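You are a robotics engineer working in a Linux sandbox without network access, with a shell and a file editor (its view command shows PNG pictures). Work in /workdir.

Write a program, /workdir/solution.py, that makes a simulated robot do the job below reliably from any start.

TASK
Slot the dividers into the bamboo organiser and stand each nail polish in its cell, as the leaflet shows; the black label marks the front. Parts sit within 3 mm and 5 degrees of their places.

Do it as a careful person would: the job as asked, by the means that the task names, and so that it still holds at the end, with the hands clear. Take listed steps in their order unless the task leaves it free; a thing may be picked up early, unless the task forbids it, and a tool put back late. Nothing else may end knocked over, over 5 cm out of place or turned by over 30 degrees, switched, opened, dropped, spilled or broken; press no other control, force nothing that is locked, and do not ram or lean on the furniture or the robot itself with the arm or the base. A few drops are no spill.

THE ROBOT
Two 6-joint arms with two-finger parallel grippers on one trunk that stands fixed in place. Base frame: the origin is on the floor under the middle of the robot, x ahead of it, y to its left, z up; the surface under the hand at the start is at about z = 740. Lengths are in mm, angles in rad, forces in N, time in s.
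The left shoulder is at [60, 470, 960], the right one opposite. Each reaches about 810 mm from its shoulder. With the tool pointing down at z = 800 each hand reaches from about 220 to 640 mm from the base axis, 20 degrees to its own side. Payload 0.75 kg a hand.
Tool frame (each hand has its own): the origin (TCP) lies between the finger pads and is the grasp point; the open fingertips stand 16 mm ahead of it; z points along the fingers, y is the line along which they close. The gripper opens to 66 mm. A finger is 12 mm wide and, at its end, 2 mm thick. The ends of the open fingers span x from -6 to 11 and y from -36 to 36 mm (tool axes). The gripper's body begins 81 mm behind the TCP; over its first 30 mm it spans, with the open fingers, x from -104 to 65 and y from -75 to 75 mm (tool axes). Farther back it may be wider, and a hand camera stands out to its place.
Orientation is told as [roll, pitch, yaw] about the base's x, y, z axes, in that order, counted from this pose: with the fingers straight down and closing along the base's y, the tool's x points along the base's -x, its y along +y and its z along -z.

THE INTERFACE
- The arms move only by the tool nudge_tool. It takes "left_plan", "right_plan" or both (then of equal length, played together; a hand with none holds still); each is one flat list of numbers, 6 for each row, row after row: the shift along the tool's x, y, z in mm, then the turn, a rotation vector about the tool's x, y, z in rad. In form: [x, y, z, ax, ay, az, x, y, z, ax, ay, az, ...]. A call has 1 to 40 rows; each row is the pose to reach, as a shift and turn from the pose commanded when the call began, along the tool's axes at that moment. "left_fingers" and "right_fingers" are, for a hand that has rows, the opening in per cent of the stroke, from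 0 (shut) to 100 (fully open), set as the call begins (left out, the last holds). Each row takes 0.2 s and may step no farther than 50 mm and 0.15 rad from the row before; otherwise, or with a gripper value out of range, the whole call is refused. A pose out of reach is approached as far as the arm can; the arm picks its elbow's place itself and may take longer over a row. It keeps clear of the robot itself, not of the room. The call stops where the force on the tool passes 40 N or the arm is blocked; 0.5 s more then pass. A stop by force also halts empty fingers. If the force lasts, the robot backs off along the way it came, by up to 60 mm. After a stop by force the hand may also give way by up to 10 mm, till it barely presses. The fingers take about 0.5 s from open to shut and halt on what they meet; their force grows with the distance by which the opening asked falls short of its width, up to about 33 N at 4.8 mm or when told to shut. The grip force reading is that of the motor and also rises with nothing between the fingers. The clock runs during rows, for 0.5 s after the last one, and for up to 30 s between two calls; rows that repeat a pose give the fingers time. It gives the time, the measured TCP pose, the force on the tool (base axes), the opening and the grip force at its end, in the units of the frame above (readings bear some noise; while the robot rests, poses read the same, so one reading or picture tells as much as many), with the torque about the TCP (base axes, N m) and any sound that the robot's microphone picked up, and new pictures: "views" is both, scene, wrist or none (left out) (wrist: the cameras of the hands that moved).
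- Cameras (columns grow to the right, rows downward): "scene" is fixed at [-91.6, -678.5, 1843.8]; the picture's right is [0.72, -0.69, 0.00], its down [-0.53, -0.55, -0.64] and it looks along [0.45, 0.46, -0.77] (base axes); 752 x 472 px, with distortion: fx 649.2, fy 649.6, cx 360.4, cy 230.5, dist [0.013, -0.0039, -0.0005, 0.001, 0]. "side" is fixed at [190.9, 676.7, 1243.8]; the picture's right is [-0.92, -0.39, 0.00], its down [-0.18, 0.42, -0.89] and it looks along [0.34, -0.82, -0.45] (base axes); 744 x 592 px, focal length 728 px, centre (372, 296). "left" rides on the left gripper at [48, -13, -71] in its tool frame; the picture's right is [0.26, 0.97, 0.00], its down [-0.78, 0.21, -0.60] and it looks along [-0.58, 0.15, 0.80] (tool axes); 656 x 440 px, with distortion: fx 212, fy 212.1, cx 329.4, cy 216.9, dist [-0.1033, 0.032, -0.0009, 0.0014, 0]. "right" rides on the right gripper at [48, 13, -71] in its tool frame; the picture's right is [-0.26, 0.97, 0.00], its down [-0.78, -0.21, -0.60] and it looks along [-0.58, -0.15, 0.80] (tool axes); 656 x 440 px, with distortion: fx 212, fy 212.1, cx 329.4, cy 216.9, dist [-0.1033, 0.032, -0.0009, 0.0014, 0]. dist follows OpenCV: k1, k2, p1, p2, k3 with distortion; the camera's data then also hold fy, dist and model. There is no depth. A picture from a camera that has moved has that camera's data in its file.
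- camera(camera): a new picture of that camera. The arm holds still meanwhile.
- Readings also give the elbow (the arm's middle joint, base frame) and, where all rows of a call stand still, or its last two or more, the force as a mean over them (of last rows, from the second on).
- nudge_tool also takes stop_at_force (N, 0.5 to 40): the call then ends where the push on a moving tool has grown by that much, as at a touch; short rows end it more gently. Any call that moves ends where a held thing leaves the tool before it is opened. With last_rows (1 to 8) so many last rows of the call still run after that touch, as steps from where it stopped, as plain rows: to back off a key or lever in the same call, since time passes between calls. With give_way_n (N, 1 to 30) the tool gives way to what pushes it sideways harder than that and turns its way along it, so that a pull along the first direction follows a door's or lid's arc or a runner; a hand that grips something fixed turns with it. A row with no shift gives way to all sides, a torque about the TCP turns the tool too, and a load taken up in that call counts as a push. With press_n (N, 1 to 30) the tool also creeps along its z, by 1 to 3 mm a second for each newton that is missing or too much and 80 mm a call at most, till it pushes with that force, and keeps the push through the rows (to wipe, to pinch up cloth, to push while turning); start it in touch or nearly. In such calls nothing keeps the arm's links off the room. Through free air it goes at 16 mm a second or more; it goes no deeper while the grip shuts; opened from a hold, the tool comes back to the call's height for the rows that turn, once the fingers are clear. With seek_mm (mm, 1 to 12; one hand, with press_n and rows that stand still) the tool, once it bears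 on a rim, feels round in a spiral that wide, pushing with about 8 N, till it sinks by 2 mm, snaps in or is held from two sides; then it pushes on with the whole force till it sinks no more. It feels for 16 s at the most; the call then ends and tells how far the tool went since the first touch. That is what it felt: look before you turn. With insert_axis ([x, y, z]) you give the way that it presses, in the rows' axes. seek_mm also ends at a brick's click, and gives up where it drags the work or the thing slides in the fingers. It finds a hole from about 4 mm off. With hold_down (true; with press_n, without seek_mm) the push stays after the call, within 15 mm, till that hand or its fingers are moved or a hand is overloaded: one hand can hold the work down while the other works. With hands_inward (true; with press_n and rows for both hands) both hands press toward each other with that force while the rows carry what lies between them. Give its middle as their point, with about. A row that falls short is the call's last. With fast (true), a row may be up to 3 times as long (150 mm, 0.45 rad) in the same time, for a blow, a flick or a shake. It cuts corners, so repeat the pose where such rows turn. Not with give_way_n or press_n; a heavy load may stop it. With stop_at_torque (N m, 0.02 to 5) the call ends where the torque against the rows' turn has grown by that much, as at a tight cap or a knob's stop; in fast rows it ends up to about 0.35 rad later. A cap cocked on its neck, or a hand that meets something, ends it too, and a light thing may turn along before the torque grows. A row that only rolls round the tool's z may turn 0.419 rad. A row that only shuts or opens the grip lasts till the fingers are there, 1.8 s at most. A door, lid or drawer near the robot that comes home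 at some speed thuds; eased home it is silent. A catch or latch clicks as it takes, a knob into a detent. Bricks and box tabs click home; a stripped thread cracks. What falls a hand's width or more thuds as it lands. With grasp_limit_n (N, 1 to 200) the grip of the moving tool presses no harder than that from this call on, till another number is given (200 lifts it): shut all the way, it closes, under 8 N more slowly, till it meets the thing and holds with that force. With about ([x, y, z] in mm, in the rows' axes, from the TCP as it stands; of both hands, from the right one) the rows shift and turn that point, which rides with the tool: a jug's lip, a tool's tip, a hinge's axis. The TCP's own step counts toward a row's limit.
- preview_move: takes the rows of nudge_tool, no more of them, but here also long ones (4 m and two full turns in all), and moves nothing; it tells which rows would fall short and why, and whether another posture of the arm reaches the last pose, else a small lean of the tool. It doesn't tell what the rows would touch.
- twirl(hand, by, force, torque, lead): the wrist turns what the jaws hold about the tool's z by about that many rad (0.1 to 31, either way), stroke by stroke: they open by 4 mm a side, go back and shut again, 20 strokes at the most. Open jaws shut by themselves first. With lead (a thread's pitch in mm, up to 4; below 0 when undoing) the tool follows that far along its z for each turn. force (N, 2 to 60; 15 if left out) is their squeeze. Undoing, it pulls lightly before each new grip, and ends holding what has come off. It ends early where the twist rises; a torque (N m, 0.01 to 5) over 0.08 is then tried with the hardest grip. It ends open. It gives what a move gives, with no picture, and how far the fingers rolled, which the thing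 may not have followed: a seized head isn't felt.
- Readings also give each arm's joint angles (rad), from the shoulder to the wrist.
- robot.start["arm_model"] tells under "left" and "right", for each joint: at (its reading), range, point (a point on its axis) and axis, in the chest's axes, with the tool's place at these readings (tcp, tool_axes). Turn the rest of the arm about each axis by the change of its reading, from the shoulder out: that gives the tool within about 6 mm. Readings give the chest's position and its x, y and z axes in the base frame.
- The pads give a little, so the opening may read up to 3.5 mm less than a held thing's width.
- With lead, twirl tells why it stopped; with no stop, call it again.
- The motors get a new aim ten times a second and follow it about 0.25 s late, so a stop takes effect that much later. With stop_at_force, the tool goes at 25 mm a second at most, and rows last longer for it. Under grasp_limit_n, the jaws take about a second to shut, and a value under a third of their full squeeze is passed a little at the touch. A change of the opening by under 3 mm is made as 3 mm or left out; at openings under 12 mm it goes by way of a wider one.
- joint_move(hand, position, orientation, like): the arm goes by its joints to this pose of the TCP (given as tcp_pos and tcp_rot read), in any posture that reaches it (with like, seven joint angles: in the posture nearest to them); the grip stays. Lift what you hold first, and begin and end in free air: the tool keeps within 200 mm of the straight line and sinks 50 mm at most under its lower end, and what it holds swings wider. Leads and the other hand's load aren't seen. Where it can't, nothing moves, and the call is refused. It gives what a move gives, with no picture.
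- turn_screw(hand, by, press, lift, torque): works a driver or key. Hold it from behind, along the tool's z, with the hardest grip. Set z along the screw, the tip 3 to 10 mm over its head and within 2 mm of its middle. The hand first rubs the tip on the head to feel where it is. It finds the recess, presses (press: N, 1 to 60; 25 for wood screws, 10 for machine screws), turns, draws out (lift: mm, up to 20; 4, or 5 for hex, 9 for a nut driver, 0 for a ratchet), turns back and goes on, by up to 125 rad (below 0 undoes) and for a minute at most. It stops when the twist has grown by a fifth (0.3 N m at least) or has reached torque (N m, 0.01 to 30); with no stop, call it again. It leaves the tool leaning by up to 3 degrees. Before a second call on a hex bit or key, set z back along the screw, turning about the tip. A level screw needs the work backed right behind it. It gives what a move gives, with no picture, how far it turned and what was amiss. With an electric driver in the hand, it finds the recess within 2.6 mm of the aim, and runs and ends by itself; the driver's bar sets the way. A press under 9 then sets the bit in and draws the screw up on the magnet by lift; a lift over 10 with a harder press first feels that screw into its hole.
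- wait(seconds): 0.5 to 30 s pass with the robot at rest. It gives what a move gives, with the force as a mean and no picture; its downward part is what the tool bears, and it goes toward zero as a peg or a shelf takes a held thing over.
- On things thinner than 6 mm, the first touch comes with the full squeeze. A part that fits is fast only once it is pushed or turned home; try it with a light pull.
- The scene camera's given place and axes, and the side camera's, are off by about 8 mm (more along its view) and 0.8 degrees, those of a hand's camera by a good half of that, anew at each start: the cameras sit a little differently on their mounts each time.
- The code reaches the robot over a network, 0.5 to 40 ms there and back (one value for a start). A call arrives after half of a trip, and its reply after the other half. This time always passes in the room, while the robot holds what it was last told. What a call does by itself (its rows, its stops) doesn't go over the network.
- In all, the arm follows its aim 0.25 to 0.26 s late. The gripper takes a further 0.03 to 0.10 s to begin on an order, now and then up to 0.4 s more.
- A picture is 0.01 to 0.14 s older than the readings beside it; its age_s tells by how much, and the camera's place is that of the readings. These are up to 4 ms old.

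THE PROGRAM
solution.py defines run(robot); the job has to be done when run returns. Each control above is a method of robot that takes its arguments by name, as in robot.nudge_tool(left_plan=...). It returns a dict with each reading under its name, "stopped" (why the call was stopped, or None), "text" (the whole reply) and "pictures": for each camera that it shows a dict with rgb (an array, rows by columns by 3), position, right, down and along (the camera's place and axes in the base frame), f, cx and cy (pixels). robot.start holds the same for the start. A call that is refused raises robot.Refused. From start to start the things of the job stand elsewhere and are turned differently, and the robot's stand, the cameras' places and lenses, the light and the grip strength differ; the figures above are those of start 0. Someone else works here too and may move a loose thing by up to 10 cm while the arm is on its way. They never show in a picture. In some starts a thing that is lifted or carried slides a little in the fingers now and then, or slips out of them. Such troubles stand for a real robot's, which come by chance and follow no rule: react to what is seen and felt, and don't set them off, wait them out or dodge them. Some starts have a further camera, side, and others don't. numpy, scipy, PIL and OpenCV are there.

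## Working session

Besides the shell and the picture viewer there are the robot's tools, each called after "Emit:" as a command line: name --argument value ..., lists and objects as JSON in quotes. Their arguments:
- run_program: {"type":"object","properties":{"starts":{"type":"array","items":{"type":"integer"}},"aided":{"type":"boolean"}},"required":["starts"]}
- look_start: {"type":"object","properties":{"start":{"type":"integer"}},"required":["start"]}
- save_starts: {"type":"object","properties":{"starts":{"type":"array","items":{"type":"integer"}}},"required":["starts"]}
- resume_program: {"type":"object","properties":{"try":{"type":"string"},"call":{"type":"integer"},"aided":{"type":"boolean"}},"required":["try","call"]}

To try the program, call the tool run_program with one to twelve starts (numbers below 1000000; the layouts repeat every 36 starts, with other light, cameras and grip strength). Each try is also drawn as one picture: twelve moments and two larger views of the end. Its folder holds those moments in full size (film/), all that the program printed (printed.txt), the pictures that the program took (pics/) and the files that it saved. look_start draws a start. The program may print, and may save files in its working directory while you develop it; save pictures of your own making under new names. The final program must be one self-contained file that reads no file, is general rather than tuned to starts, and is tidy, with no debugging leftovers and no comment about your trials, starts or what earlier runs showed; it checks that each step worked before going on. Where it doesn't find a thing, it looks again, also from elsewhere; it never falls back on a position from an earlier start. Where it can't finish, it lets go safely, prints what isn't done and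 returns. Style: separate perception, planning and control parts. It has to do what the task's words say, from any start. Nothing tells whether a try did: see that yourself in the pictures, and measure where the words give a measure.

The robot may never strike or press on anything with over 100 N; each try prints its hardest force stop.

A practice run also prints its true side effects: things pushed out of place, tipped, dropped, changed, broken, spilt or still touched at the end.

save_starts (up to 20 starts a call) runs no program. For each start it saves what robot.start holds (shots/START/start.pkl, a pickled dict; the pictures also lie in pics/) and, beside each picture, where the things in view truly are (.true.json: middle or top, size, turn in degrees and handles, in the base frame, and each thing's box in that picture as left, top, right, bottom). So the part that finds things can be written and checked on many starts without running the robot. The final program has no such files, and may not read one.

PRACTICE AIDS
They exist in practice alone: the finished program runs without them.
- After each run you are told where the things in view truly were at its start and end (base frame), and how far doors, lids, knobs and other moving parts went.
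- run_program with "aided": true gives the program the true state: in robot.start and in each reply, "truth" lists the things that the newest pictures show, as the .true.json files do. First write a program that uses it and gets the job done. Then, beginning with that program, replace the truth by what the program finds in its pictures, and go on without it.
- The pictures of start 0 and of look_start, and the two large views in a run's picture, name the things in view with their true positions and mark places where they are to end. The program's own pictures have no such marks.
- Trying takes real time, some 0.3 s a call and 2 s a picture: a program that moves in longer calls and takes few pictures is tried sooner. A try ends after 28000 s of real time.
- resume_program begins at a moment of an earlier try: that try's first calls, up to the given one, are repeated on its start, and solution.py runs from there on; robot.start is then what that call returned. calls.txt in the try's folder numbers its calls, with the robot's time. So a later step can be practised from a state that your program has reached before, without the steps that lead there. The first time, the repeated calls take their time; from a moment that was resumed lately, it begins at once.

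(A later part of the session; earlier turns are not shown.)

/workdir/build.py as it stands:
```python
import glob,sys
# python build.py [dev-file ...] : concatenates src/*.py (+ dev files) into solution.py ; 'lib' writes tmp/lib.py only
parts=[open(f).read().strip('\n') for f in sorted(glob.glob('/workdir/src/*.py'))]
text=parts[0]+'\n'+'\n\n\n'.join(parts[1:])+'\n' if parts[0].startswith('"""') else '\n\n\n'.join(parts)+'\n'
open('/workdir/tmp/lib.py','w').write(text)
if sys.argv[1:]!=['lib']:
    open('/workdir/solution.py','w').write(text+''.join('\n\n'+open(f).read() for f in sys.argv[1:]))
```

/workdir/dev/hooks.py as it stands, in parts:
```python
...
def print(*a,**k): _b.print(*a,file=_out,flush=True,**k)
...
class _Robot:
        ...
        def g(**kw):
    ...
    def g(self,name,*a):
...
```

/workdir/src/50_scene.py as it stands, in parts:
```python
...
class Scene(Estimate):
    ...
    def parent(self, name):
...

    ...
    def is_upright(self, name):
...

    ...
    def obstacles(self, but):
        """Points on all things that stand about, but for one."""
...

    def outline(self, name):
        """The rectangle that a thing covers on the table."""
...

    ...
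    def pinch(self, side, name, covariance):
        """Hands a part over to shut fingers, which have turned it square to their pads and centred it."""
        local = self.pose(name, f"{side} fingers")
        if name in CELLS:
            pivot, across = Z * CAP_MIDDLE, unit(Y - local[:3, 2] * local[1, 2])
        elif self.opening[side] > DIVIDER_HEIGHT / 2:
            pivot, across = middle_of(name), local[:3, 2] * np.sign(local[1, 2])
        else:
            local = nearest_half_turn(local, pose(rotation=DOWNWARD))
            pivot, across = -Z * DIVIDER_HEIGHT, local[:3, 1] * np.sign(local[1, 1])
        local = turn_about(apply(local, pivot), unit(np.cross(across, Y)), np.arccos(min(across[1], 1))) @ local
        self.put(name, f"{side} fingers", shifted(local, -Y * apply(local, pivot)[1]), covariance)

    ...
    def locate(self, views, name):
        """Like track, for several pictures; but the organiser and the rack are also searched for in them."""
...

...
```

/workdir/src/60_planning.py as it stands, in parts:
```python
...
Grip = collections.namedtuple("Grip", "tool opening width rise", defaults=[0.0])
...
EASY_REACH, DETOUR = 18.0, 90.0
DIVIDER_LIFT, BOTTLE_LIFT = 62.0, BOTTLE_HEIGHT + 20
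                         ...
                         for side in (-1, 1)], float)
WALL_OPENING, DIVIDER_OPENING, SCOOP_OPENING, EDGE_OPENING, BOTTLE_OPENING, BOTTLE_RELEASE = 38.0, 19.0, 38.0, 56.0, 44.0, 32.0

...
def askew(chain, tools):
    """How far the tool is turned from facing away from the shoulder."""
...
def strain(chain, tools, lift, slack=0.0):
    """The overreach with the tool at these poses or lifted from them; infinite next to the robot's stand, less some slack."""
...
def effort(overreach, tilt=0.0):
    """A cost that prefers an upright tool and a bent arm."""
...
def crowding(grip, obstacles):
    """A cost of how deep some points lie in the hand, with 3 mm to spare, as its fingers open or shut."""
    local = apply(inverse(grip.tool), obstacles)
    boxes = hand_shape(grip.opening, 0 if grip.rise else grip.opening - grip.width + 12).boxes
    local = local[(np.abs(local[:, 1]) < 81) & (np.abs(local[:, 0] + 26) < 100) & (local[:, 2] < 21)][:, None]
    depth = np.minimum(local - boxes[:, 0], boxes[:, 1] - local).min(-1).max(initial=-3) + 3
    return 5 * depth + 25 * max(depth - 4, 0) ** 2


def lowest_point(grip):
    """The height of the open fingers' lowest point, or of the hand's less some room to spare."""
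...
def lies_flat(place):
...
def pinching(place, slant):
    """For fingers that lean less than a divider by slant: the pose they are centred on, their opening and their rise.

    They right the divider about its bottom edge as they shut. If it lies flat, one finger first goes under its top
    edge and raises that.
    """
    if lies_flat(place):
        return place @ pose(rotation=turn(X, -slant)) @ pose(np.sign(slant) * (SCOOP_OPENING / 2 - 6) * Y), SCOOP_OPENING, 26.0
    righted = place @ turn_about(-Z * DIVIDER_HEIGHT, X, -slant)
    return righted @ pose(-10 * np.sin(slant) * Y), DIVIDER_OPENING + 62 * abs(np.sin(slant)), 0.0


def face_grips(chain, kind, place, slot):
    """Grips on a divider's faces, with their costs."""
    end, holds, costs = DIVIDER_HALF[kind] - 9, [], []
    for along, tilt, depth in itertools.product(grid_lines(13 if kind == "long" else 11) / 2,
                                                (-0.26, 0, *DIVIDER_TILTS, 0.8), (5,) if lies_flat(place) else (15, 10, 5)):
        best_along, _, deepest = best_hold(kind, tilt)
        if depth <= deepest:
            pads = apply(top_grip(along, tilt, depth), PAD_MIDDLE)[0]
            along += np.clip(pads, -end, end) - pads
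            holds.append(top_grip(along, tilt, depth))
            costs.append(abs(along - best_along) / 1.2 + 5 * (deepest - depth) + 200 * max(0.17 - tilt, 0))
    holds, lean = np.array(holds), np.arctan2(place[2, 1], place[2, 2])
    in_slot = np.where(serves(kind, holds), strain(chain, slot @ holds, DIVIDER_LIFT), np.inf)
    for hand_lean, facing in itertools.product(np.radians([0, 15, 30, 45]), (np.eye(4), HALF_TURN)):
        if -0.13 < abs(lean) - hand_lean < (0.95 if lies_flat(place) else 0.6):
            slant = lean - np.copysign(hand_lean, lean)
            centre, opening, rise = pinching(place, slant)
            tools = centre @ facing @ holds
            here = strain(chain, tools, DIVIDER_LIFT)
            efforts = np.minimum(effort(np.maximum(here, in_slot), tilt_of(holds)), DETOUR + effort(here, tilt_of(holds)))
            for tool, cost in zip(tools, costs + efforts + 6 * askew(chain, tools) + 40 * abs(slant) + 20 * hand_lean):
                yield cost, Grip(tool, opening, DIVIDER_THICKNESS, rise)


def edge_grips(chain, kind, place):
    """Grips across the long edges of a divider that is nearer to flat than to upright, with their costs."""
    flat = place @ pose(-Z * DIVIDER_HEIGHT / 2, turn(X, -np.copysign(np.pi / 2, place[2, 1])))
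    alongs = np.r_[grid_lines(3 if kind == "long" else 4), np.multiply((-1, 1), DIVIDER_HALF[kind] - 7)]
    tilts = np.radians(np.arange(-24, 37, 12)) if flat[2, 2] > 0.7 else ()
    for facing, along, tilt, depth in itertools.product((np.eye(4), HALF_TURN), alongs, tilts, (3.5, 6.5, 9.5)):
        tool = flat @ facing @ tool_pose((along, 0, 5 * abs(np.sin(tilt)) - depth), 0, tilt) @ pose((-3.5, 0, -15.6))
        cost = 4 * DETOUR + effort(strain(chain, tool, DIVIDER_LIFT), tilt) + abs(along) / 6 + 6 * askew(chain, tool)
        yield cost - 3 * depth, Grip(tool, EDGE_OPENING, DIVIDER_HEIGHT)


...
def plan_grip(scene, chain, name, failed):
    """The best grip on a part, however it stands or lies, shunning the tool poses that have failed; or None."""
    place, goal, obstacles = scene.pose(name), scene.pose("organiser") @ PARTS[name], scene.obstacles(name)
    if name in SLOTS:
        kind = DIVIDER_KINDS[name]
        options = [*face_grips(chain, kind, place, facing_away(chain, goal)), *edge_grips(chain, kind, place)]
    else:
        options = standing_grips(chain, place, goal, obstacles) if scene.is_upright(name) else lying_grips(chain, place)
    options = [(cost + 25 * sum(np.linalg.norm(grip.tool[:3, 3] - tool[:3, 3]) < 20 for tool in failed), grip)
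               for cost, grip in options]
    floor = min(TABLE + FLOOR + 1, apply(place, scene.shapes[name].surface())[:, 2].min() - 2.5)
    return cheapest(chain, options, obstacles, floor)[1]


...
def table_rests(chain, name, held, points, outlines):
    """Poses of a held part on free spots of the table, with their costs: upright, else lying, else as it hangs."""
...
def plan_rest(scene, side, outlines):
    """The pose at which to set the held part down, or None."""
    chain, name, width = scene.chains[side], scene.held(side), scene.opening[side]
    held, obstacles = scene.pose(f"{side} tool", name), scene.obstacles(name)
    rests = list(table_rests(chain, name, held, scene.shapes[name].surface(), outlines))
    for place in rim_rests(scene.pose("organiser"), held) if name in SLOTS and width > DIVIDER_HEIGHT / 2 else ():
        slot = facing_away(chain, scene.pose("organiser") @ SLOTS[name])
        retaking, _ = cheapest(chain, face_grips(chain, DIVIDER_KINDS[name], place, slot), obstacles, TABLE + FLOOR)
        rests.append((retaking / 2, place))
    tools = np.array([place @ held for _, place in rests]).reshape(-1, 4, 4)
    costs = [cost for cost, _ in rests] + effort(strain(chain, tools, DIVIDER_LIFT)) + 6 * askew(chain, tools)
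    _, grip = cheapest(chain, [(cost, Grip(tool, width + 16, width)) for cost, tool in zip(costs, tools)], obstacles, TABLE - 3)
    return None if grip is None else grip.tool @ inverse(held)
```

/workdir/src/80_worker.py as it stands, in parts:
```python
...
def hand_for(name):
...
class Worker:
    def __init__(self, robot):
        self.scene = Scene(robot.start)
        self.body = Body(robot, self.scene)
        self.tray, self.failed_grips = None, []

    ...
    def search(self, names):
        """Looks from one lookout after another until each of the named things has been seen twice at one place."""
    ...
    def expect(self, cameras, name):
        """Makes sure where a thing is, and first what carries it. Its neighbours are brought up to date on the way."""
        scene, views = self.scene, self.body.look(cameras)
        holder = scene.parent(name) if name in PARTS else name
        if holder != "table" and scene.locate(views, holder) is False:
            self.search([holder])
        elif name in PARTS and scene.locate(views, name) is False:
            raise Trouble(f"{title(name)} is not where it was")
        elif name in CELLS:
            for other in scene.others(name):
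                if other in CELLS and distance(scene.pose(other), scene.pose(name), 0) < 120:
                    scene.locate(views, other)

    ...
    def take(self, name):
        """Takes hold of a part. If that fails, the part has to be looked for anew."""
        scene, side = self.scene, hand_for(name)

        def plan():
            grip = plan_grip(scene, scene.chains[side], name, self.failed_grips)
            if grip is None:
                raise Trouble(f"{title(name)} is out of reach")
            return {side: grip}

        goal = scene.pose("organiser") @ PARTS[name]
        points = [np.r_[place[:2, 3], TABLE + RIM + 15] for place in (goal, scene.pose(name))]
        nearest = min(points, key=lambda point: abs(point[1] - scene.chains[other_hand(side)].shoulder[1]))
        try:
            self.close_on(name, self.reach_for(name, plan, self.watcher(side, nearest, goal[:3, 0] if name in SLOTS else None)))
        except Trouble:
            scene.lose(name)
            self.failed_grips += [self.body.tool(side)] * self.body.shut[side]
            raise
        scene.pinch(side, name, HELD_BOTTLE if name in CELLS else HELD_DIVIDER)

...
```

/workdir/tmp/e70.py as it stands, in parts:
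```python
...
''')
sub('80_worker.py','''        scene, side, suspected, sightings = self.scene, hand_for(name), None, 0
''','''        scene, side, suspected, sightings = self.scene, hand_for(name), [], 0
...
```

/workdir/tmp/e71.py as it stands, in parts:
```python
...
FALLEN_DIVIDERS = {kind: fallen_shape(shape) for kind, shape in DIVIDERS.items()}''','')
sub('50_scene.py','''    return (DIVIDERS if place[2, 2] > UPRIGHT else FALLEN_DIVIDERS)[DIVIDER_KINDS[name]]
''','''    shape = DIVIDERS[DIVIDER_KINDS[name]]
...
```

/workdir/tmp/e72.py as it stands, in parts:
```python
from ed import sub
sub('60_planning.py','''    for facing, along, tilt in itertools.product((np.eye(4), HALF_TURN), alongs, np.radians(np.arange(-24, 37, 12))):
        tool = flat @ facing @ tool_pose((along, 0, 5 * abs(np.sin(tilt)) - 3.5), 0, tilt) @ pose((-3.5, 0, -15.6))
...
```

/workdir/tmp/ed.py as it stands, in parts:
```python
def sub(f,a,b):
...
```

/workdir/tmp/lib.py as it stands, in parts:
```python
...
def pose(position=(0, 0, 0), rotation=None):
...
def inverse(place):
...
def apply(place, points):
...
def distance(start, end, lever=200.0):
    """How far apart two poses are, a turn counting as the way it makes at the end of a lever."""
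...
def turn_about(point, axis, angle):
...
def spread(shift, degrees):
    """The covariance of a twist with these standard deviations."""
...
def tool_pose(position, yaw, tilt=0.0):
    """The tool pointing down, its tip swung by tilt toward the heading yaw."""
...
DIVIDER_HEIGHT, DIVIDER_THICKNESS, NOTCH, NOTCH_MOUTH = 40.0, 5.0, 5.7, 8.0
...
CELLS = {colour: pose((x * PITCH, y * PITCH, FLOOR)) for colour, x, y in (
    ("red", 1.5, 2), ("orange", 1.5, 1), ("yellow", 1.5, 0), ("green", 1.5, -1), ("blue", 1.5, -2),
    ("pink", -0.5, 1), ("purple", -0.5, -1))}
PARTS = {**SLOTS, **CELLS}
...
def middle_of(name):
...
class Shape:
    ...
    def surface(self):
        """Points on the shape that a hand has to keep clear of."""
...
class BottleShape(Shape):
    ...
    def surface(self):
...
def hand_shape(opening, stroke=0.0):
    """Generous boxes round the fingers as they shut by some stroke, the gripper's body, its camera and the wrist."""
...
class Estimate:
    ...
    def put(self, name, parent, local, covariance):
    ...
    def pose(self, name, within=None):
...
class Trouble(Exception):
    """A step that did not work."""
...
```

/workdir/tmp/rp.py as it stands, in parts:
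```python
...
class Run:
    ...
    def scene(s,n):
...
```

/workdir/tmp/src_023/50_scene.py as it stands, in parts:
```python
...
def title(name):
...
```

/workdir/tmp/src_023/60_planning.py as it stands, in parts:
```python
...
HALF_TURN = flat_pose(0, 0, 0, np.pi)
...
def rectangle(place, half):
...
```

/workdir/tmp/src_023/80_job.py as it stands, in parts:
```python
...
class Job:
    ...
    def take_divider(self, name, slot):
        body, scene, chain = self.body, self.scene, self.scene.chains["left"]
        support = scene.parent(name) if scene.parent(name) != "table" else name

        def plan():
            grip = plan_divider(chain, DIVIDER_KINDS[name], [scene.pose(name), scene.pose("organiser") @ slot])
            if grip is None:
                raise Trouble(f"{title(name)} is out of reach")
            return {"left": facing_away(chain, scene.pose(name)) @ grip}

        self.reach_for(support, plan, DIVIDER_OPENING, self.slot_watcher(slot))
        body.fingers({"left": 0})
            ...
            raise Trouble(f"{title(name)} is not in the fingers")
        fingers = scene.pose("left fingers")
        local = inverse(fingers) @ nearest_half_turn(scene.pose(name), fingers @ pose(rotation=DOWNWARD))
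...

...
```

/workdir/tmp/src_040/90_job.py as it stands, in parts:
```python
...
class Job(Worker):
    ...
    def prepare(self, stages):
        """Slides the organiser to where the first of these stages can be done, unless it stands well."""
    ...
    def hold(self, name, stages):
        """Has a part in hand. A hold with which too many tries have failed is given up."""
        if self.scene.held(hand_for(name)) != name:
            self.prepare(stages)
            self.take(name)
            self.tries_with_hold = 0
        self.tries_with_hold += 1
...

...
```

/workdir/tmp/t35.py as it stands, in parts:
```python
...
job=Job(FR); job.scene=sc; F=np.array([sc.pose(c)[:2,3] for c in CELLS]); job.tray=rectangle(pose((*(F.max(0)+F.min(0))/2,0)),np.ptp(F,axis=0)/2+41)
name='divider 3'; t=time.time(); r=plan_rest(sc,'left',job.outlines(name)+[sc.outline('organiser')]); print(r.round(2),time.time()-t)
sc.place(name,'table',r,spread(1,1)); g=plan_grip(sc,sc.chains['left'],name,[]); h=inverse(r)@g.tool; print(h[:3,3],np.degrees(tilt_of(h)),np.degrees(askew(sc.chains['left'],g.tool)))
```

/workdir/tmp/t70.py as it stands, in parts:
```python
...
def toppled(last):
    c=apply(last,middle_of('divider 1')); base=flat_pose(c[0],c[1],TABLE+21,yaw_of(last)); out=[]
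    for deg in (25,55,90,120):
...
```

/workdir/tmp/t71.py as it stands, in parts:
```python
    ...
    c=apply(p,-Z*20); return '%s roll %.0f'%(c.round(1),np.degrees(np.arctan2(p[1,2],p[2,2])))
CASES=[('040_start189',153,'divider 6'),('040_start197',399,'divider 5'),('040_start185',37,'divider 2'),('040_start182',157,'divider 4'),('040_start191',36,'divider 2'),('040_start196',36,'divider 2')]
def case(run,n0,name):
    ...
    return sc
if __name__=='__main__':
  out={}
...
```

View /workdir/tmp/a.png

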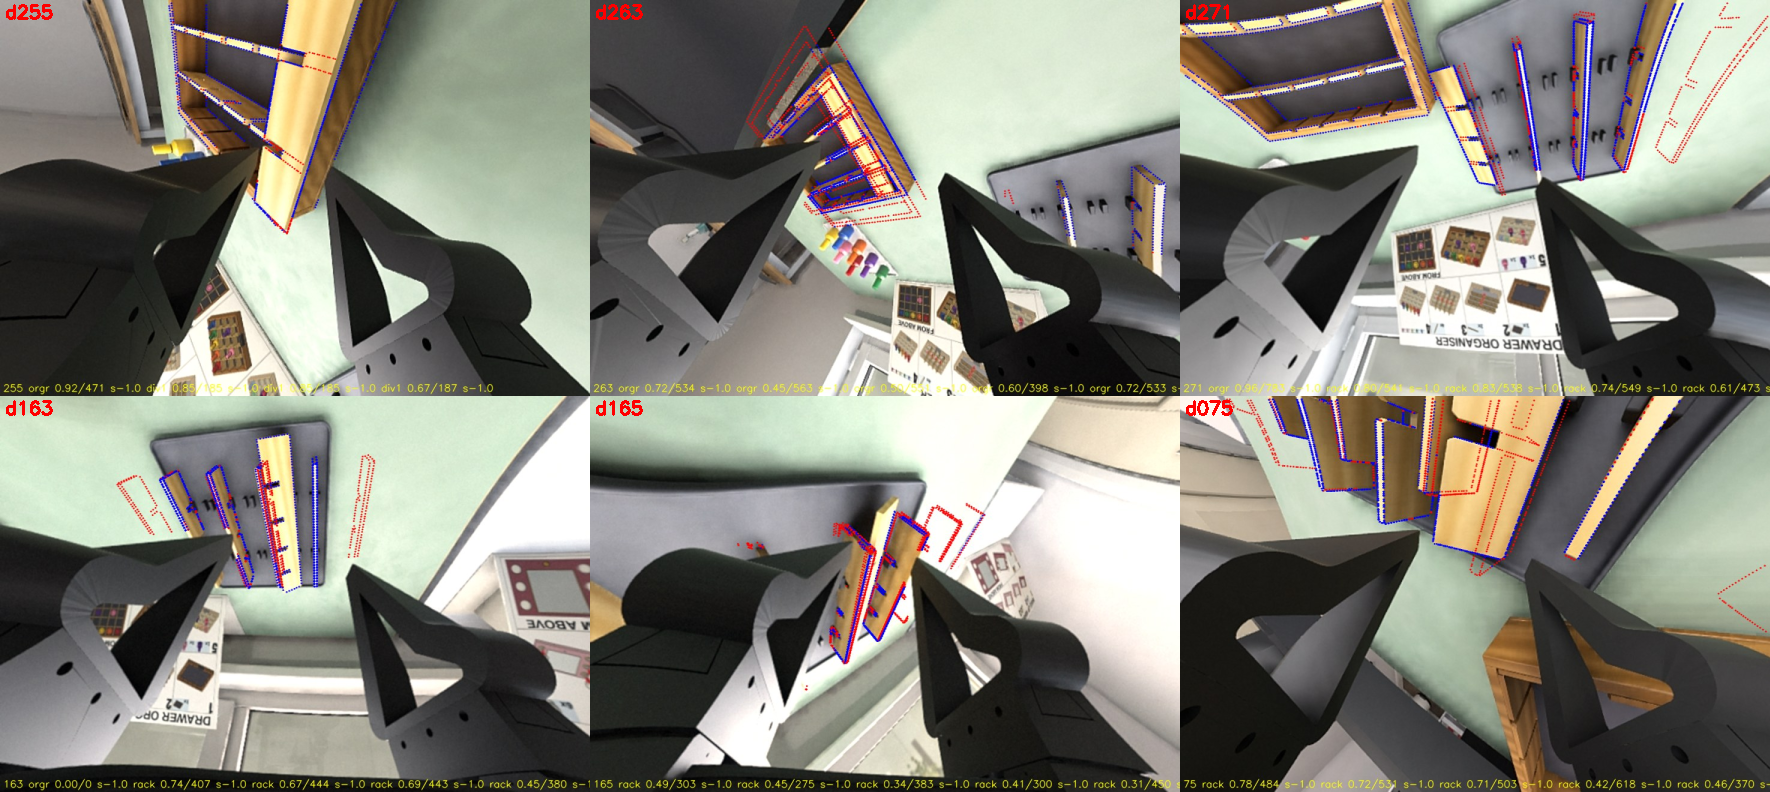

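```bash
cd /workdir && cat > tmp/e73.py <<'E'
from ed import sub
P='60_planning.py'
sub(P,'= 38.0, 19.0, 38.0, 56.0, 44.0, 32.0','= 38.0, 19.0, 52.0, 56.0, 44.0, 32.0')
sub(P,'(SCOOP_OPENING / 2 - 6) * Y), SCOOP_OPENING, 26.0','(SCOOP_OPENING / 2 - 11) * Y), SCOOP_OPENING, 29.0')
sub(P,'(5,) if lies_flat(place) else (15, 10, 5)','(10, 5) if lies_flat(place) else (15, 10, 5)')
sub(P,'hand_shape(grip.opening, 0 if grip.rise else grip.opening - grip.width + 12).boxes','hand_shape(grip.opening, grip.opening - (20 if grip.rise else grip.width - 12)).boxes')
sub(P,'''    for facing, along, tilt, depth in itertools.product((np.eye(4), HALF_TURN), alongs, tilts, (3.5, 6.5, 9.5)):
        tool = flat @ facing @ tool_pose((along, 0, 5 * abs(np.sin(tilt)) - depth), 0, tilt) @ pose((-3.5, 0, -15.6))
        cost = 4 * DETOUR + effort(strain(chain, tool, DIVIDER_LIFT), tilt) + abs(along) / 6 + 6 * askew(chain, tool)
        yield cost - 3 * depth, Grip(tool, EDGE_OPENING, DIVIDER_HEIGHT)
''','''    slope = np.arctan2(flat[2, 1], flat[2, 2])
    for slant, facing in itertools.product((0, 0.6 * slope), (np.eye(4), HALF_TURN)):
        centre = flat @ turn_about(-np.sign(slope) * Y * DIVIDER_HEIGHT / 2, X, -slant) @ facing
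        for along, tilt, depth in itertools.product(alongs, tilts, (2.5, 3.5, 6.5)):
            tool = centre @ tool_pose((along, 0, 5 * abs(np.sin(tilt)) - depth), 0, tilt) @ pose((-3.5, 0, -15.6))
            cost = 4 * DETOUR + effort(strain(chain, tool, DIVIDER_LIFT), tilt) + abs(along) / 6 + 6 * askew(chain, tool)
            yield cost + 150 * abs(slant) + 60 / depth, Grip(tool, EDGE_OPENING, DIVIDER_HEIGHT)
''')
sub(P,'''    options = [(cost + 25 * sum(np.linalg.norm(grip.tool[:3, 3] - tool[:3, 3]) < 20 for tool in failed), grip)
               for cost, grip in options]
''','''    options = [(cost + 50 * sum(distance(grip.tool, tool, 60) < 22 for tool in failed), grip)
               for cost, grip in options if np.isfinite(cost)]
''')
sub(P,'''    rests = list(table_rests(chain, name, held, scene.shapes[name].surface(), outlines))
''','''    fingertips = apply(held, [(3.5, way * width / 2, 14) for way in (-1, 1)])
    rests = list(table_rests(chain, name, held, np.vstack([scene.shapes[name].surface(), fingertips]), outlines))
''')
sub('50_scene.py','''        """Hands a part over to shut fingers, which have turned it square to their pads and centred it."""''','''        """Hands a part over to shut fingers, which have centred it and, unless they hold its edges, turned it square."""''')
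sub('50_scene.py','''            pivot, across = middle_of(name), local[:3, 2] * np.sign(local[1, 2])
''','''            pivot, across, covariance = middle_of(name), Y, covariance + spread((0, 2, 0), (5, 0, 0))
''')
sub('80_worker.py','''        holder = scene.parent(name) if name in PARTS else name
        if holder != "table" and scene.locate(views, holder) is False:
            self.search([holder])
        elif name in PARTS and scene.locate(views, name) is False:
''','''        holder = scene.parent(name) if name in PARTS else name
        if holder != "table" and scene.locate(views, holder) is False and scene.is_upright(name):
            self.search([holder])
        elif name in PARTS and scene.locate(views, name) is False:
''')
sub('80_worker.py','''        scene, side = self.scene, hand_for(name)

        def plan():
            grip = plan_grip(scene, scene.chains[side], name, self.failed_grips)
            if grip is None:
                raise Trouble(f"{title(name)} is out of reach")
            return {side: grip}
''','''        scene, side, tried = self.scene, hand_for(name), []

        def plan():
            grip = plan_grip(scene, scene.chains[side], name, self.failed_grips[name])
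            if grip is None:
                raise Trouble(f"{title(name)} is out of reach")
            tried.append(grip.tool)
            return {side: grip}
''')
sub('80_worker.py','self.failed_grips += [self.body.tool(side)] * self.body.shut[side]','self.failed_grips[name] += tried[-1:]')
sub('80_worker.py','self.tray, self.failed_grips = None, []','self.tray, self.failed_grips = None, {name: [] for name in PARTS}')
sub('90_job.py','''            self.prepare(stages)
            self.take(name)
''','''            if self.scene.parent(name) != "organiser" or self.scene.is_upright(name):
                self.prepare(stages)
            self.take(name)
''')
sub('90_job.py','''        """Has a part in hand. A hold with which too many tries have failed is given up."""''','''        """Has a part in hand, first of all if it lies on the organiser. A hold with which too many tries fail is given up."""''')
E
cd tmp && python e73.py && cd .. && python build.py lib && cat > tmp/t73.py <<'E'
from rp import *
import time
def gd(sc,name,g): return None if g is None else 'open %.0f width %.0f rise %.0f crowd %.0f held %s toolz %s low %.1f'%(g.opening,g.width,g.rise,crowding(g,sc.obstacles(name)),(inverse(sc.pose(name))@g.tool)[:3,3].round(),g.tool[:3,2].round(2),lowest_point(g))
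def after(run,n):
    R=Run(run); return R.scene(min(k for k in R.order if k>n))[0]
if __name__=='__main__':
  for run,n,name in [('041_start185',271,'divider 1'),('041_start182',250,'divider 1'),('041_start182',273,'divider 1'),('041_start182',502,'divider 3'),('041_start191',329,'divider 1'),('041_start191',275,'divider 1'),('041_start185',112,'divider 4'),('041_start185',212,'divider 6'),('041_start197',380,'divider 5'),('041_start197',65,'divider 2'),('041_start189',70,'divider 2')]:
    sc=after(run,n); t=time.time(); g=plan_grip(sc,sc.chains['left'],name,[]); print(run[9:],n,gd(sc,name,g),'%.0fs'%(time.time()-t))
  sc=Run('041_start189').scene(75)[0]; sc.opening['left']=39.; name='divider 2'
  sc.put(name,'left fingers',inverse(g.tool)@sc.pose(name),spread(1,1))
  feet=np.array([sc.pose(c)[:2,3] for c in CELLS]); tray=rectangle(pose((*(feet.max(0)+feet.min(0))/2,0)),np.ptp(feet,axis=0)/2+41)
  r=plan_rest(sc,'left',[tray,sc.outline('rack'),sc.outline('organiser')]); print(r)
E
python tmp/t73.py
```

```text
185 271 open 56 width 40 rise 0 crowd 19 held [-25.   8. -23.] toolz [ 0.22  0.16 -0.96] low 735.2 0s
182 250 open 52 width 5 rise 29 crowd 8 held [ 29.   3. -18.] toolz [-0.3  -0.67 -0.68] low 764.1 0s
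182 273 open 56 width 40 rise 0 crowd 39 held [-29.  13. -20.] toolz [ 0.   -0.01 -1.  ] low 787.0 1s
182 502 open 52 width 5 rise 29 crowd 9 held [ 29.   4. -18.] toolz [-0.31 -0.66 -0.68] low 764.1 0s
191 329 open 52 width 5 rise 29 crowd 8 held [ 29.   4. -18.] toolz [-0.31 -0.66 -0.68] low 762.0 0s
191 275 open 56 width 40 rise 0 crowd 0 held [ 29.   9. -20.] toolz [-0.05 -0.4  -0.92] low 831.1 0s
185 112 open 52 width 5 rise 29 crowd 8 held [  0.  -4. -18.] toolz [-0.18 -0.68 -0.71] low 760.4 0s
185 212 open 52 width 5 rise 29 crowd 9 held [-28.   4. -18.] toolz [-0.01 -0.72 -0.7 ] low 758.5 0s
197 380 open 52 width 5 rise 29 crowd 8 held [-23.  -4. -18.] toolz [-0.08 -0.71 -0.7 ] low 759.7 0s
197 65 open 52 width 5 rise 29 crowd 7 held [-24.  -7. -14.] toolz [-0.08 -0.71 -0.7 ] low 763.3 0s
189 70 open 56 width 40 rise 0 crowd 0 held [-125.   -5.  -17.] toolz [ 0.    0.21 -0.98] low 752.4 1s
[[  0.5    0.     0.87 452.87]
 [ -0.87   0.     0.5  -12.97]
 [ -0.    -1.     0.   788.53]
 [  0.     0.     0.     1.  ]]
```

```bash
cd /workdir && python build.py dev/hooks.py && python tmp/lint.py
```

```text
unused def run
unused arg effect place
2426 lines; longer than 120/130/140: [63, 0, 0]
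```

Emit:
run_program --starts '[182,185,189,191,196,179]' --aided true

```text
start 182: the program ran to its end; ended at 1216 s after 592 calls; force stops 0; side effects: none; picture: runs/042_start182/film.png
truly, at the start (base frame, mm): long divider middle [605.0, 421.0, 765.0], turned -2.0 degrees; long divider middle [603.0, 355.0, 765.0], turned -2.0 degrees; long divider middle [601.0, 289.0, 765.0], turned -2.0 degrees; short divider middle [606.0, 454.0, 765.0], turned -2.0 degrees; short divider middle [604.0, 388.0, 765.0], turned -2.0 degrees; short divider middle [602.0, 322.0, 765.0], turned -2.0 degrees; short divider middle [600.0, 256.0, 765.0], turned -2.0 degrees; nail polish bottle middle [642.0, -237.0, 784.0], turned -90.0 degrees; nail polish bottle middle [578.0, -163.0, 784.0], turned -90.0 degrees; nail polish bottle middle [514.0, -237.0, 784.0], turned -90.0 degrees; nail polish bottle middle [706.0, -163.0, 784.0], turned -90.0 degrees; nail polish bottle middle [514.0, -163.0, 784.0], turned -90.0 degrees; nail polish bottle middle [578.0, -237.0, 784.0], turned -90.0 degrees; nail polish bottle middle [642.0, -163.0, 784.0], turned -90.0 degrees; bamboo organiser middle [590.0, 60.0, 763.0], turned -90.0 degrees
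truly, at the end (base frame, mm): long divider middle [537.0, 60.0, 766.0], turned -90.0 degrees; long divider middle [588.0, 60.0, 766.0], turned -90.0 degrees; long divider middle [640.0, 60.0, 766.0], turned -90.0 degrees; short divider middle [607.0, 455.0, 765.0], turned -2.0 degrees; short divider middle [692.0, 56.0, 788.0], turned -91.0 degrees; short divider middle [588.0, 85.0, 766.0], turned 180.0 degrees; short divider middle [589.0, 136.0, 766.0], turned 0.0 degrees; nail polish bottle middle [642.0, -237.0, 784.0], turned -90.0 degrees; nail polish bottle middle [578.0, -163.0, 784.0], turned -90.0 degrees; nail polish bottle middle [514.0, -237.0, 784.0], turned -90.0 degrees; nail polish bottle middle [706.0, -163.0, 784.0], turned -90.0 degrees; nail polish bottle middle [514.0, -163.0, 784.0], turned -90.0 degrees; nail polish bottle middle [578.0, -237.0, 784.0], turned -90.0 degrees; nail polish bottle middle [642.0, -163.0, 784.0], turned -90.0 degrees; divider tray middle [603.0, 356.0, 749.0], turned -92.0 degrees; white tray middle [610.0, -200.0, 745.0], turned -90.0 degrees
Stopped: short divider 5 cannot be brought to its place as it is held. Not in place: short divider 5, short di
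calls 592 looks 198 real 1140 cpu 168

start 185: the program ran to its end; ended at 1544 s after 759 calls; force stops 0; side effects: none; picture: runs/042_start185/film.png
truly, at the start (base frame, mm): long divider middle [556.0, 290.0, 765.0], turned -4.0 degrees; long divider middle [551.0, 224.0, 765.0], turned -4.0 degrees; long divider middle [546.0, 159.0, 765.0], turned -4.0 degrees; short divider middle [559.0, 323.0, 765.0], turned -4.0 degrees; short divider middle [554.0, 257.0, 765.0], turned -4.0 degrees; short divider middle [549.0, 191.0, 765.0], turned -4.0 degrees; short divider middle [544.0, 126.0, 765.0], turned -4.0 degrees; nail polish bottle middle [592.0, -387.0, 784.0], turned -90.0 degrees; nail polish bottle middle [528.0, -313.0, 784.0], turned -90.0 degrees; nail polish bottle middle [464.0, -387.0, 784.0], turned -90.0 degrees; nail polish bottle middle [656.0, -313.0, 784.0], turned -90.0 degrees; nail polish bottle middle [464.0, -313.0, 784.0], turned -90.0 degrees; nail polish bottle middle [528.0, -387.0, 784.0], turned -90.0 degrees; nail polish bottle middle [592.0, -313.0, 784.0], turned -90.0 degrees; bamboo organiser middle [540.0, -90.0, 763.0], turned -90.0 degrees; white tray middle [560.0, -350.0, 745.0], turned -90.0 degrees
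truly, at the end (base frame, mm): long divider middle [486.0, -92.0, 766.0], turned -90.0 degrees; long divider middle [538.0, -92.0, 766.0], turned -90.0 degrees; long divider middle [588.0, -92.0, 766.0], turned -90.0 degrees; short divider middle [538.0, -169.0, 766.0], turned -180.0 degrees; short divider middle [538.0, -117.0, 766.0], turned 0.0 degrees; short divider middle [537.0, -67.0, 766.0], turned -180.0 degrees; short divider middle [537.0, -16.0, 766.0], turned 0.0 degrees; nail polish bottle middle [592.0, -387.0, 784.0], turned -90.0 degrees; nail polish bottle middle [528.0, -313.0, 784.0], turned -90.0 degrees; nail polish bottle middle [464.0, -387.0, 784.0], turned -90.0 degrees; nail polish bottle middle [656.0, -313.0, 784.0], turned -90.0 degrees; nail polish bottle middle [464.0, -313.0, 784.0], turned -90.0 degrees; nail polish bottle middle [528.0, -387.0, 784.0], turned -90.0 degrees; nail polish bottle middle [592.0, -313.0, 784.0], turned -90.0 degrees; white tray middle [560.0, -350.0, 745.0], turned -90.0 degrees; divider tray middle [551.0, 225.0, 749.0], turned -95.0 degrees
calls 759 looks 259 real 1510 cpu 212

start 189: the program ran to its end; ended at 1341 s after 696 calls; force stops 1, the hardest at 44 N; side effects: none; picture: runs/042_start189/film.png
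truly, at the start (base frame, mm): long divider middle [553.0, 249.0, 765.0], turned -1.0 degrees; long divider middle [552.0, 183.0, 765.0], turned -1.0 degrees; long divider middle [550.0, 117.0, 765.0], turned -1.0 degrees; short divider middle [554.0, 282.0, 765.0], turned -1.0 degrees; short divider middle [552.0, 216.0, 765.0], turned -1.0 degrees; short divider middle [551.0, 150.0, 765.0], turned -1.0 degrees; short divider middle [549.0, 84.0, 765.0], turned -1.0 degrees; nail polish bottle middle [592.0, -437.0, 784.0], turned -90.0 degrees; nail polish bottle middle [528.0, -363.0, 784.0], turned -90.0 degrees; nail polish bottle middle [464.0, -437.0, 784.0], turned -90.0 degrees; nail polish bottle middle [656.0, -363.0, 784.0], turned -90.0 degrees; nail polish bottle middle [464.0, -363.0, 784.0], turned -90.0 degrees; nail polish bottle middle [528.0, -437.0, 784.0], turned -90.0 degrees; nail polish bottle middle [592.0, -363.0, 784.0], turned -90.0 degrees; divider tray middle [552.0, 183.0, 749.0], turned -91.0 degrees; bamboo organiser middle [540.0, -140.0, 763.0], turned -90.0 degrees
truly, at the end (base frame, mm): long divider middle [485.0, -138.0, 766.0], turned -90.0 degrees; long divider middle [536.0, -138.0, 766.0], turned -90.0 degrees; long divider middle [587.0, -139.0, 766.0], turned -90.0 degrees; short divider middle [314.0, 288.0, 742.0], turned -104.0 degrees; short divider middle [537.0, -164.0, 766.0], turned 0.0 degrees; short divider middle [536.0, -113.0, 766.0], turned 0.0 degrees; short divider middle [537.0, -62.0, 766.0], turned 0.0 degrees; nail polish bottle middle [592.0, -437.0, 784.0], turned -90.0 degrees; nail polish bottle middle [528.0, -363.0, 784.0], turned -90.0 degrees; nail polish bottle middle [464.0, -437.0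, 784.0], turned -90.0 degrees; nail polish bottle middle [656.0, -363.0, 784.0], turned -90.0 degrees; nail polish bottle middle [464.0, -363.0, 784.0], turned -90.0 degrees; nail polish bottle middle [528.0, -437.0, 784.0], turned -90.0 degrees; nail polish bottle middle [592.0, -363.0, 784.0], turned -90.0 degrees; white tray middle [560.0, -400.0, 745.0], turned -90.0 degrees; divider tray middle [551.0, 184.0, 749.0], turned -91.0 degrees
Stopped: short divider 7 cannot be brought to its place as it is held. Not in place: short divider 7, the red
calls 696 looks 232 real 1242 cpu 152

start 191: the program ran to its end; ended at 1117 s after 558 calls; force stops 0; side effects: none; picture: runs/042_start191/film.png
truly, at the start (base frame, mm): long divider middle [555.0, 390.0, 765.0], turned -2.0 degrees; long divider middle [553.0, 324.0, 765.0], turned -2.0 degrees; long divider middle [551.0, 258.0, 765.0], turned -2.0 degrees; short divider middle [556.0, 423.0, 765.0], turned -2.0 degrees; short divider middle [554.0, 357.0, 765.0], turned -2.0 degrees; short divider middle [552.0, 291.0, 765.0], turned -2.0 degrees; short divider middle [549.0, 225.0, 765.0], turned -2.0 degrees; nail polish bottle middle [592.0, -287.0, 784.0], turned -90.0 degrees; nail polish bottle middle [528.0, -213.0, 784.0], turned -90.0 degrees; nail polish bottle middle [464.0, -287.0, 784.0], turned -90.0 degrees; nail polish bottle middle [656.0, -213.0, 784.0], turned -90.0 degrees; nail polish bottle middle [464.0, -213.0, 784.0], turned -90.0 degrees; nail polish bottle middle [528.0, -287.0, 784.0], turned -90.0 degrees; nail polish bottle middle [592.0, -213.0, 784.0], turned -90.0 degrees; bamboo organiser middle [540.0, 10.0, 763.0], turned -90.0 degrees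; divider tray middle [553.0, 324.0, 749.0], turned -92.0 degrees
truly, at the end (base frame, mm): long divider middle [485.0, 8.0, 766.0], turned -89.0 degrees; long divider middle [536.0, 8.0, 766.0], turned -89.0 degrees; long divider middle [587.0, 9.0, 766.0], turned -89.0 degrees; short divider middle [538.0, -68.0, 766.0], turned 1.0 degrees; short divider middle [537.0, -17.0, 766.0], turned -179.0 degrees; short divider middle [536.0, 34.0, 766.0], turned 1.0 degrees; short divider middle [536.0, 85.0, 766.0], turned 1.0 degrees; nail polish bottle middle [592.0, -287.0, 784.0], turned -90.0 degrees; nail polish bottle middle [528.0, -213.0, 784.0], turned -90.0 degrees; nail polish bottle middle [464.0, -287.0, 784.0], turned -90.0 degrees; nail polish bottle middle [656.0, -213.0, 784.0], turned -90.0 degrees; nail polish bottle middle [464.0, -213.0, 784.0], turned -90.0 degrees; nail polish bottle middle [528.0, -287.0, 784.0], turned -90.0 degrees; nail polish bottle middle [592.0, -213.0, 784.0], turned -90.0 degrees; divider tray middle [553.0, 323.0, 749.0], turned -93.0 degrees; white tray middle [560.0, -250.0, 745.0], turned -90.0 degrees
calls 558 looks 189 real 1034 cpu 121

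start 196: the program ran to its end; ended at 331 s after 175 calls; force stops 0; side effects: org long1 is still touched; picture: runs/042_start196/film.png
truly, at the start (base frame, mm): long divider middle [605.0, 328.0, 765.0], turned 2.0 degrees; long divider middle [608.0, 263.0, 765.0], turned 2.0 degrees; long divider middle [611.0, 197.0, 765.0], turned 2.0 degrees; short divider middle [604.0, 361.0, 765.0], turned 2.0 degrees; short divider middle [607.0, 296.0, 765.0], turned 2.0 degrees; short divider middle [609.0, 230.0, 765.0], turned 2.0 degrees; short divider middle [612.0, 164.0, 765.0], turned 2.0 degrees; nail polish bottle middle [642.0, -337.0, 784.0], turned -90.0 degrees; nail polish bottle middle [578.0, -263.0, 784.0], turned -90.0 degrees; nail polish bottle middle [514.0, -337.0, 784.0], turned -90.0 degrees; nail polish bottle middle [706.0, -263.0, 784.0], turned -90.0 degrees; nail polish bottle middle [514.0, -263.0, 784.0], turned -90.0 degrees; nail polish bottle middle [578.0, -337.0, 784.0], turned -90.0 degrees; nail polish bottle middle [642.0, -263.0, 784.0], turned -90.0 degrees
truly, at the end (base frame, mm): long divider middle [605.0, 330.0, 765.0], turned 2.0 degrees; long divider middle [380.0, 424.0, 803.0], turned 61.0 degrees; long divider middle [355.0, -10.0, 766.0], turned -94.0 degrees; short divider middle [604.0, 363.0, 765.0], turned 2.0 degrees; short divider middle [606.0, 297.0, 765.0], turned 2.0 degrees; short divider middle [609.0, 231.0, 765.0], turned 2.0 degrees; short divider middle [612.0, 165.0, 765.0], turned 2.0 degrees; nail polish bottle middle [642.0, -337.0, 784.0], turned -90.0 degrees; nail polish bottle middle [578.0, -263.0, 784.0], turned -90.0 degrees; nail polish bottle middle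 [514.0, -337.0, 784.0], turned -90.0 degrees; nail polish bottle middle [706.0, -263.0, 784.0], turned -90.0 degrees; nail polish bottle middle [514.0, -263.0, 784.0], turned -90.0 degrees; nail polish bottle middle [578.0, -337.0, 784.0], turned -90.0 degrees; nail polish bottle middle [642.0, -263.0, 784.0], turned -90.0 degrees; divider tray middle [608.0, 265.0, 749.0], turned -88.0 degrees; bamboo organiser middle [305.0, -7.0, 763.0], turned -94.0 degrees
Stopped: long divider 4 is not seen in the fingers. Not in place: long divider 4, long divider 6, short divide
The hands could not be taken clear: long divider 4 is not seen in the fingers
calls 175 looks 71 real 385 cpu 76

start 179: the program ran to its end; ended at 848 s after 433 calls; force stops 0; side effects: none; picture: runs/042_start179/film.png
truly, at the start (base frame, mm): long divider middle [549.0, 425.0, 765.0], turned 2.0 degrees; long divider middle [551.0, 359.0, 765.0], turned 2.0 degrees; long divider middle [552.0, 293.0, 765.0], turned 2.0 degrees; short divider middle [548.0, 458.0, 765.0], turned 2.0 degrees; short divider middle [550.0, 392.0, 765.0], turned 2.0 degrees; short divider middle [551.0, 326.0, 765.0], turned 2.0 degrees; short divider middle [553.0, 260.0, 765.0], turned 2.0 degrees; nail polish bottle middle [592.0, -237.0, 784.0], turned -90.0 degrees; nail polish bottle middle [528.0, -163.0, 784.0], turned -90.0 degrees; nail polish bottle middle [464.0, -237.0, 784.0], turned -90.0 degrees; nail polish bottle middle [656.0, -163.0, 784.0], turned -90.0 degrees; nail polish bottle middle [464.0, -163.0, 784.0], turned -90.0 degrees; nail polish bottle middle [528.0, -237.0, 784.0], turned -90.0 degrees; nail polish bottle middle [592.0, -163.0, 784.0], turned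 -90.0 degrees; divider tray middle [551.0, 359.0, 749.0], turned -88.0 degrees; bamboo organiser middle [540.0, 60.0, 763.0], turned -90.0 degrees
truly, at the end (base frame, mm): long divider middle [486.0, 59.0, 766.0], turned 90.0 degrees; long divider middle [537.0, 60.0, 766.0], turned -90.0 degrees; long divider middle [588.0, 59.0, 766.0], turned -90.0 degrees; short divider middle [537.0, -17.0, 766.0], turned 0.0 degrees; short divider middle [537.0, 34.0, 766.0], turned 0.0 degrees; short divider middle [537.0, 85.0, 766.0], turned 0.0 degrees; short divider middle [537.0, 136.0, 766.0], turned 180.0 degrees; nail polish bottle middle [592.0, -237.0, 784.0], turned -90.0 degrees; nail polish bottle middle [528.0, -163.0, 784.0], turned -90.0 degrees; nail polish bottle middle [464.0, -237.0, 784.0], turned -90.0 degrees; nail polish bottle middle [656.0, -163.0, 784.0], turned -90.0 degrees; nail polish bottle middle [464.0, -163.0, 784.0], turned -90.0 degrees; nail polish bottle middle [528.0, -237.0, 784.0], turned -90.0 degrees; nail polish bottle middle [592.0, -163.0, 784.0], turned -90.0 degrees; divider tray middle [551.0, 360.0, 749.0], turned -88.0 degrees; white tray middle [560.0, -200.0, 745.0], turned -90.0 degrees
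calls 433 looks 147 real 810 cpu 80
```

```bash
cd /workdir && python tmp/ev.py 042 | cut -c1-330
```

```text
== 042_start179
[34] d2: 0°F3c6 HOME
[81] d4: 0°F3c6 HOME
[127] d6: 89°E-118c5 <159 anew> 90°F0c15 94°F0c8 HOME
[202] d1: 103°E22c <234 anew> 90°F26c7 95°F26c HOME
[279] d3: 0°F-22c HOME
[326] d5: 0°F-22c HOME
[373] d7: 0°F-22c HOME
== 042_start182
[38] d2: 59°E-118c12 <84 anew> 90°F51c7 <100 anew> 0°F3c HOME
[136] d4: 0°F3c6 HOME
[186] d6: 0°F3c5 HOME
[232] d1: 0°F-22c HOME
[281] d3: 88°E29c <313 anew> 90°F29c10 94°F29c1 <324 N> 95°F-77c6 <354 anew> 0°F-22c HOME
[390] d5: 90°E96c437 <422 anew> 90°F94c8 <424 the left hand cannot reach [450.  72. 81> 87°E93c1 <455 anew> 90°F94c8 <457 the left hand cannot reach [450.  72. 81> 88°E93c1 <485 anew> 90°F94c8 <487 the left hand cannot reach [451.  71. 81> 88°E93c6 <515 anew> 90°E93c <530 anew> 90°E93c <545 anew> 90°E93c <560 anew> 90°E93c <575 
== 042_start185
[34] d2: 59°E-118c1 <66 anew> 90°F-26c7 HOME
[106] d4: 23°F118c <137 anew> 0°F3c HOME
[174] d6: 44°F-118c18 <205 anew> 0°F3c HOME
[242] d1: 91°E22c10 <274 anew> 90°F26c8 94°F26c <284 N> 94°F-26c54 HOME
[338] d3: 88°E73c <371 anew> 90°F-26c9 94°F-26c <382 N> 95°F-79c16 <412 anew> 0°F-22c HOME
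[448] d5: 91°E-22c8 <479 anew> 90°F-26c8 94°F-26c4 <489 N> 95°F79c24 <511 N> 91°E-29c25 <552 anew> 90°F26c8 94°F26c <562 N> 93°F-96c17 <595 anew> 0°F-22c HOME
[631] d7: 88°E-29c <663 anew> 90°F-26c8 94°F-26c <674 N> 95°F-79c18 90°F-96c19 <706 anew> 0°F-18c HOME
== 042_start189
[53] d2: 45°F118c14 <85 anew> 0°F5c HOME
[125] d4: 59°E-118c <157 anew> 90°F3c15 <159 the left hand cannot reach [458.   0. 81> 89°F22c41 94°F-4c28 <182 N> 90°E-0c28 <211 anew> 90°F22c48 HOME
[254] d6: 0°F5c9 HOME
[315] d1: 90°E-73c <346 anew> 90°F-23c7 HOME
[386] d3: 0°F-22c HOME
[443] d5: 0°F-20c HOME
[491] d7: 89°E22c <521 FORCE> <530 anew> 83°E-29c <538 N> 90°E-29c <567 anew> 90°E22c <583 anew> 90°E22c <599 anew> 90°E22c <615 anew> 90°E22c <631 anew> 90°E22c <647 anew> 90°E22c <663 anew> 90°E22c <679 anew> STOPPED
== 042_start191
[33] d2: 21°F-120c23 <65 anew> 0°F3c HOME
[101] d4: 0°F3c12 HOME
[154] d6: 0°F3c8 HOME
[203] d1: 0°F-22c HOME
[250] d3: 90°E29c <282 anew> 90°F-29c9 <298 anew> 0°F-22c HOME
[338] d5: 88°E29c <371 anew> 90°F29c9 <380 N> 92°F97c20 <422 anew> 0°F-22c HOME
[462] d7: 105°E-29c <493 anew> 90°F29c9 <509 anew> 0°F-20c HOME
== 042_start196
[34] d2: 0°F3c18 HOME
[95] d4: 60°F-118c <123 unseen> <127 unseen> <131 unseen> <135 unseen> <139 unseen> <143 unseen> <147 unseen> <151 unseen> <155 unseen> <159 unseen> <163 unseen> STOPPED <167 unseen> <171 unseen> <175 unseen>
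```

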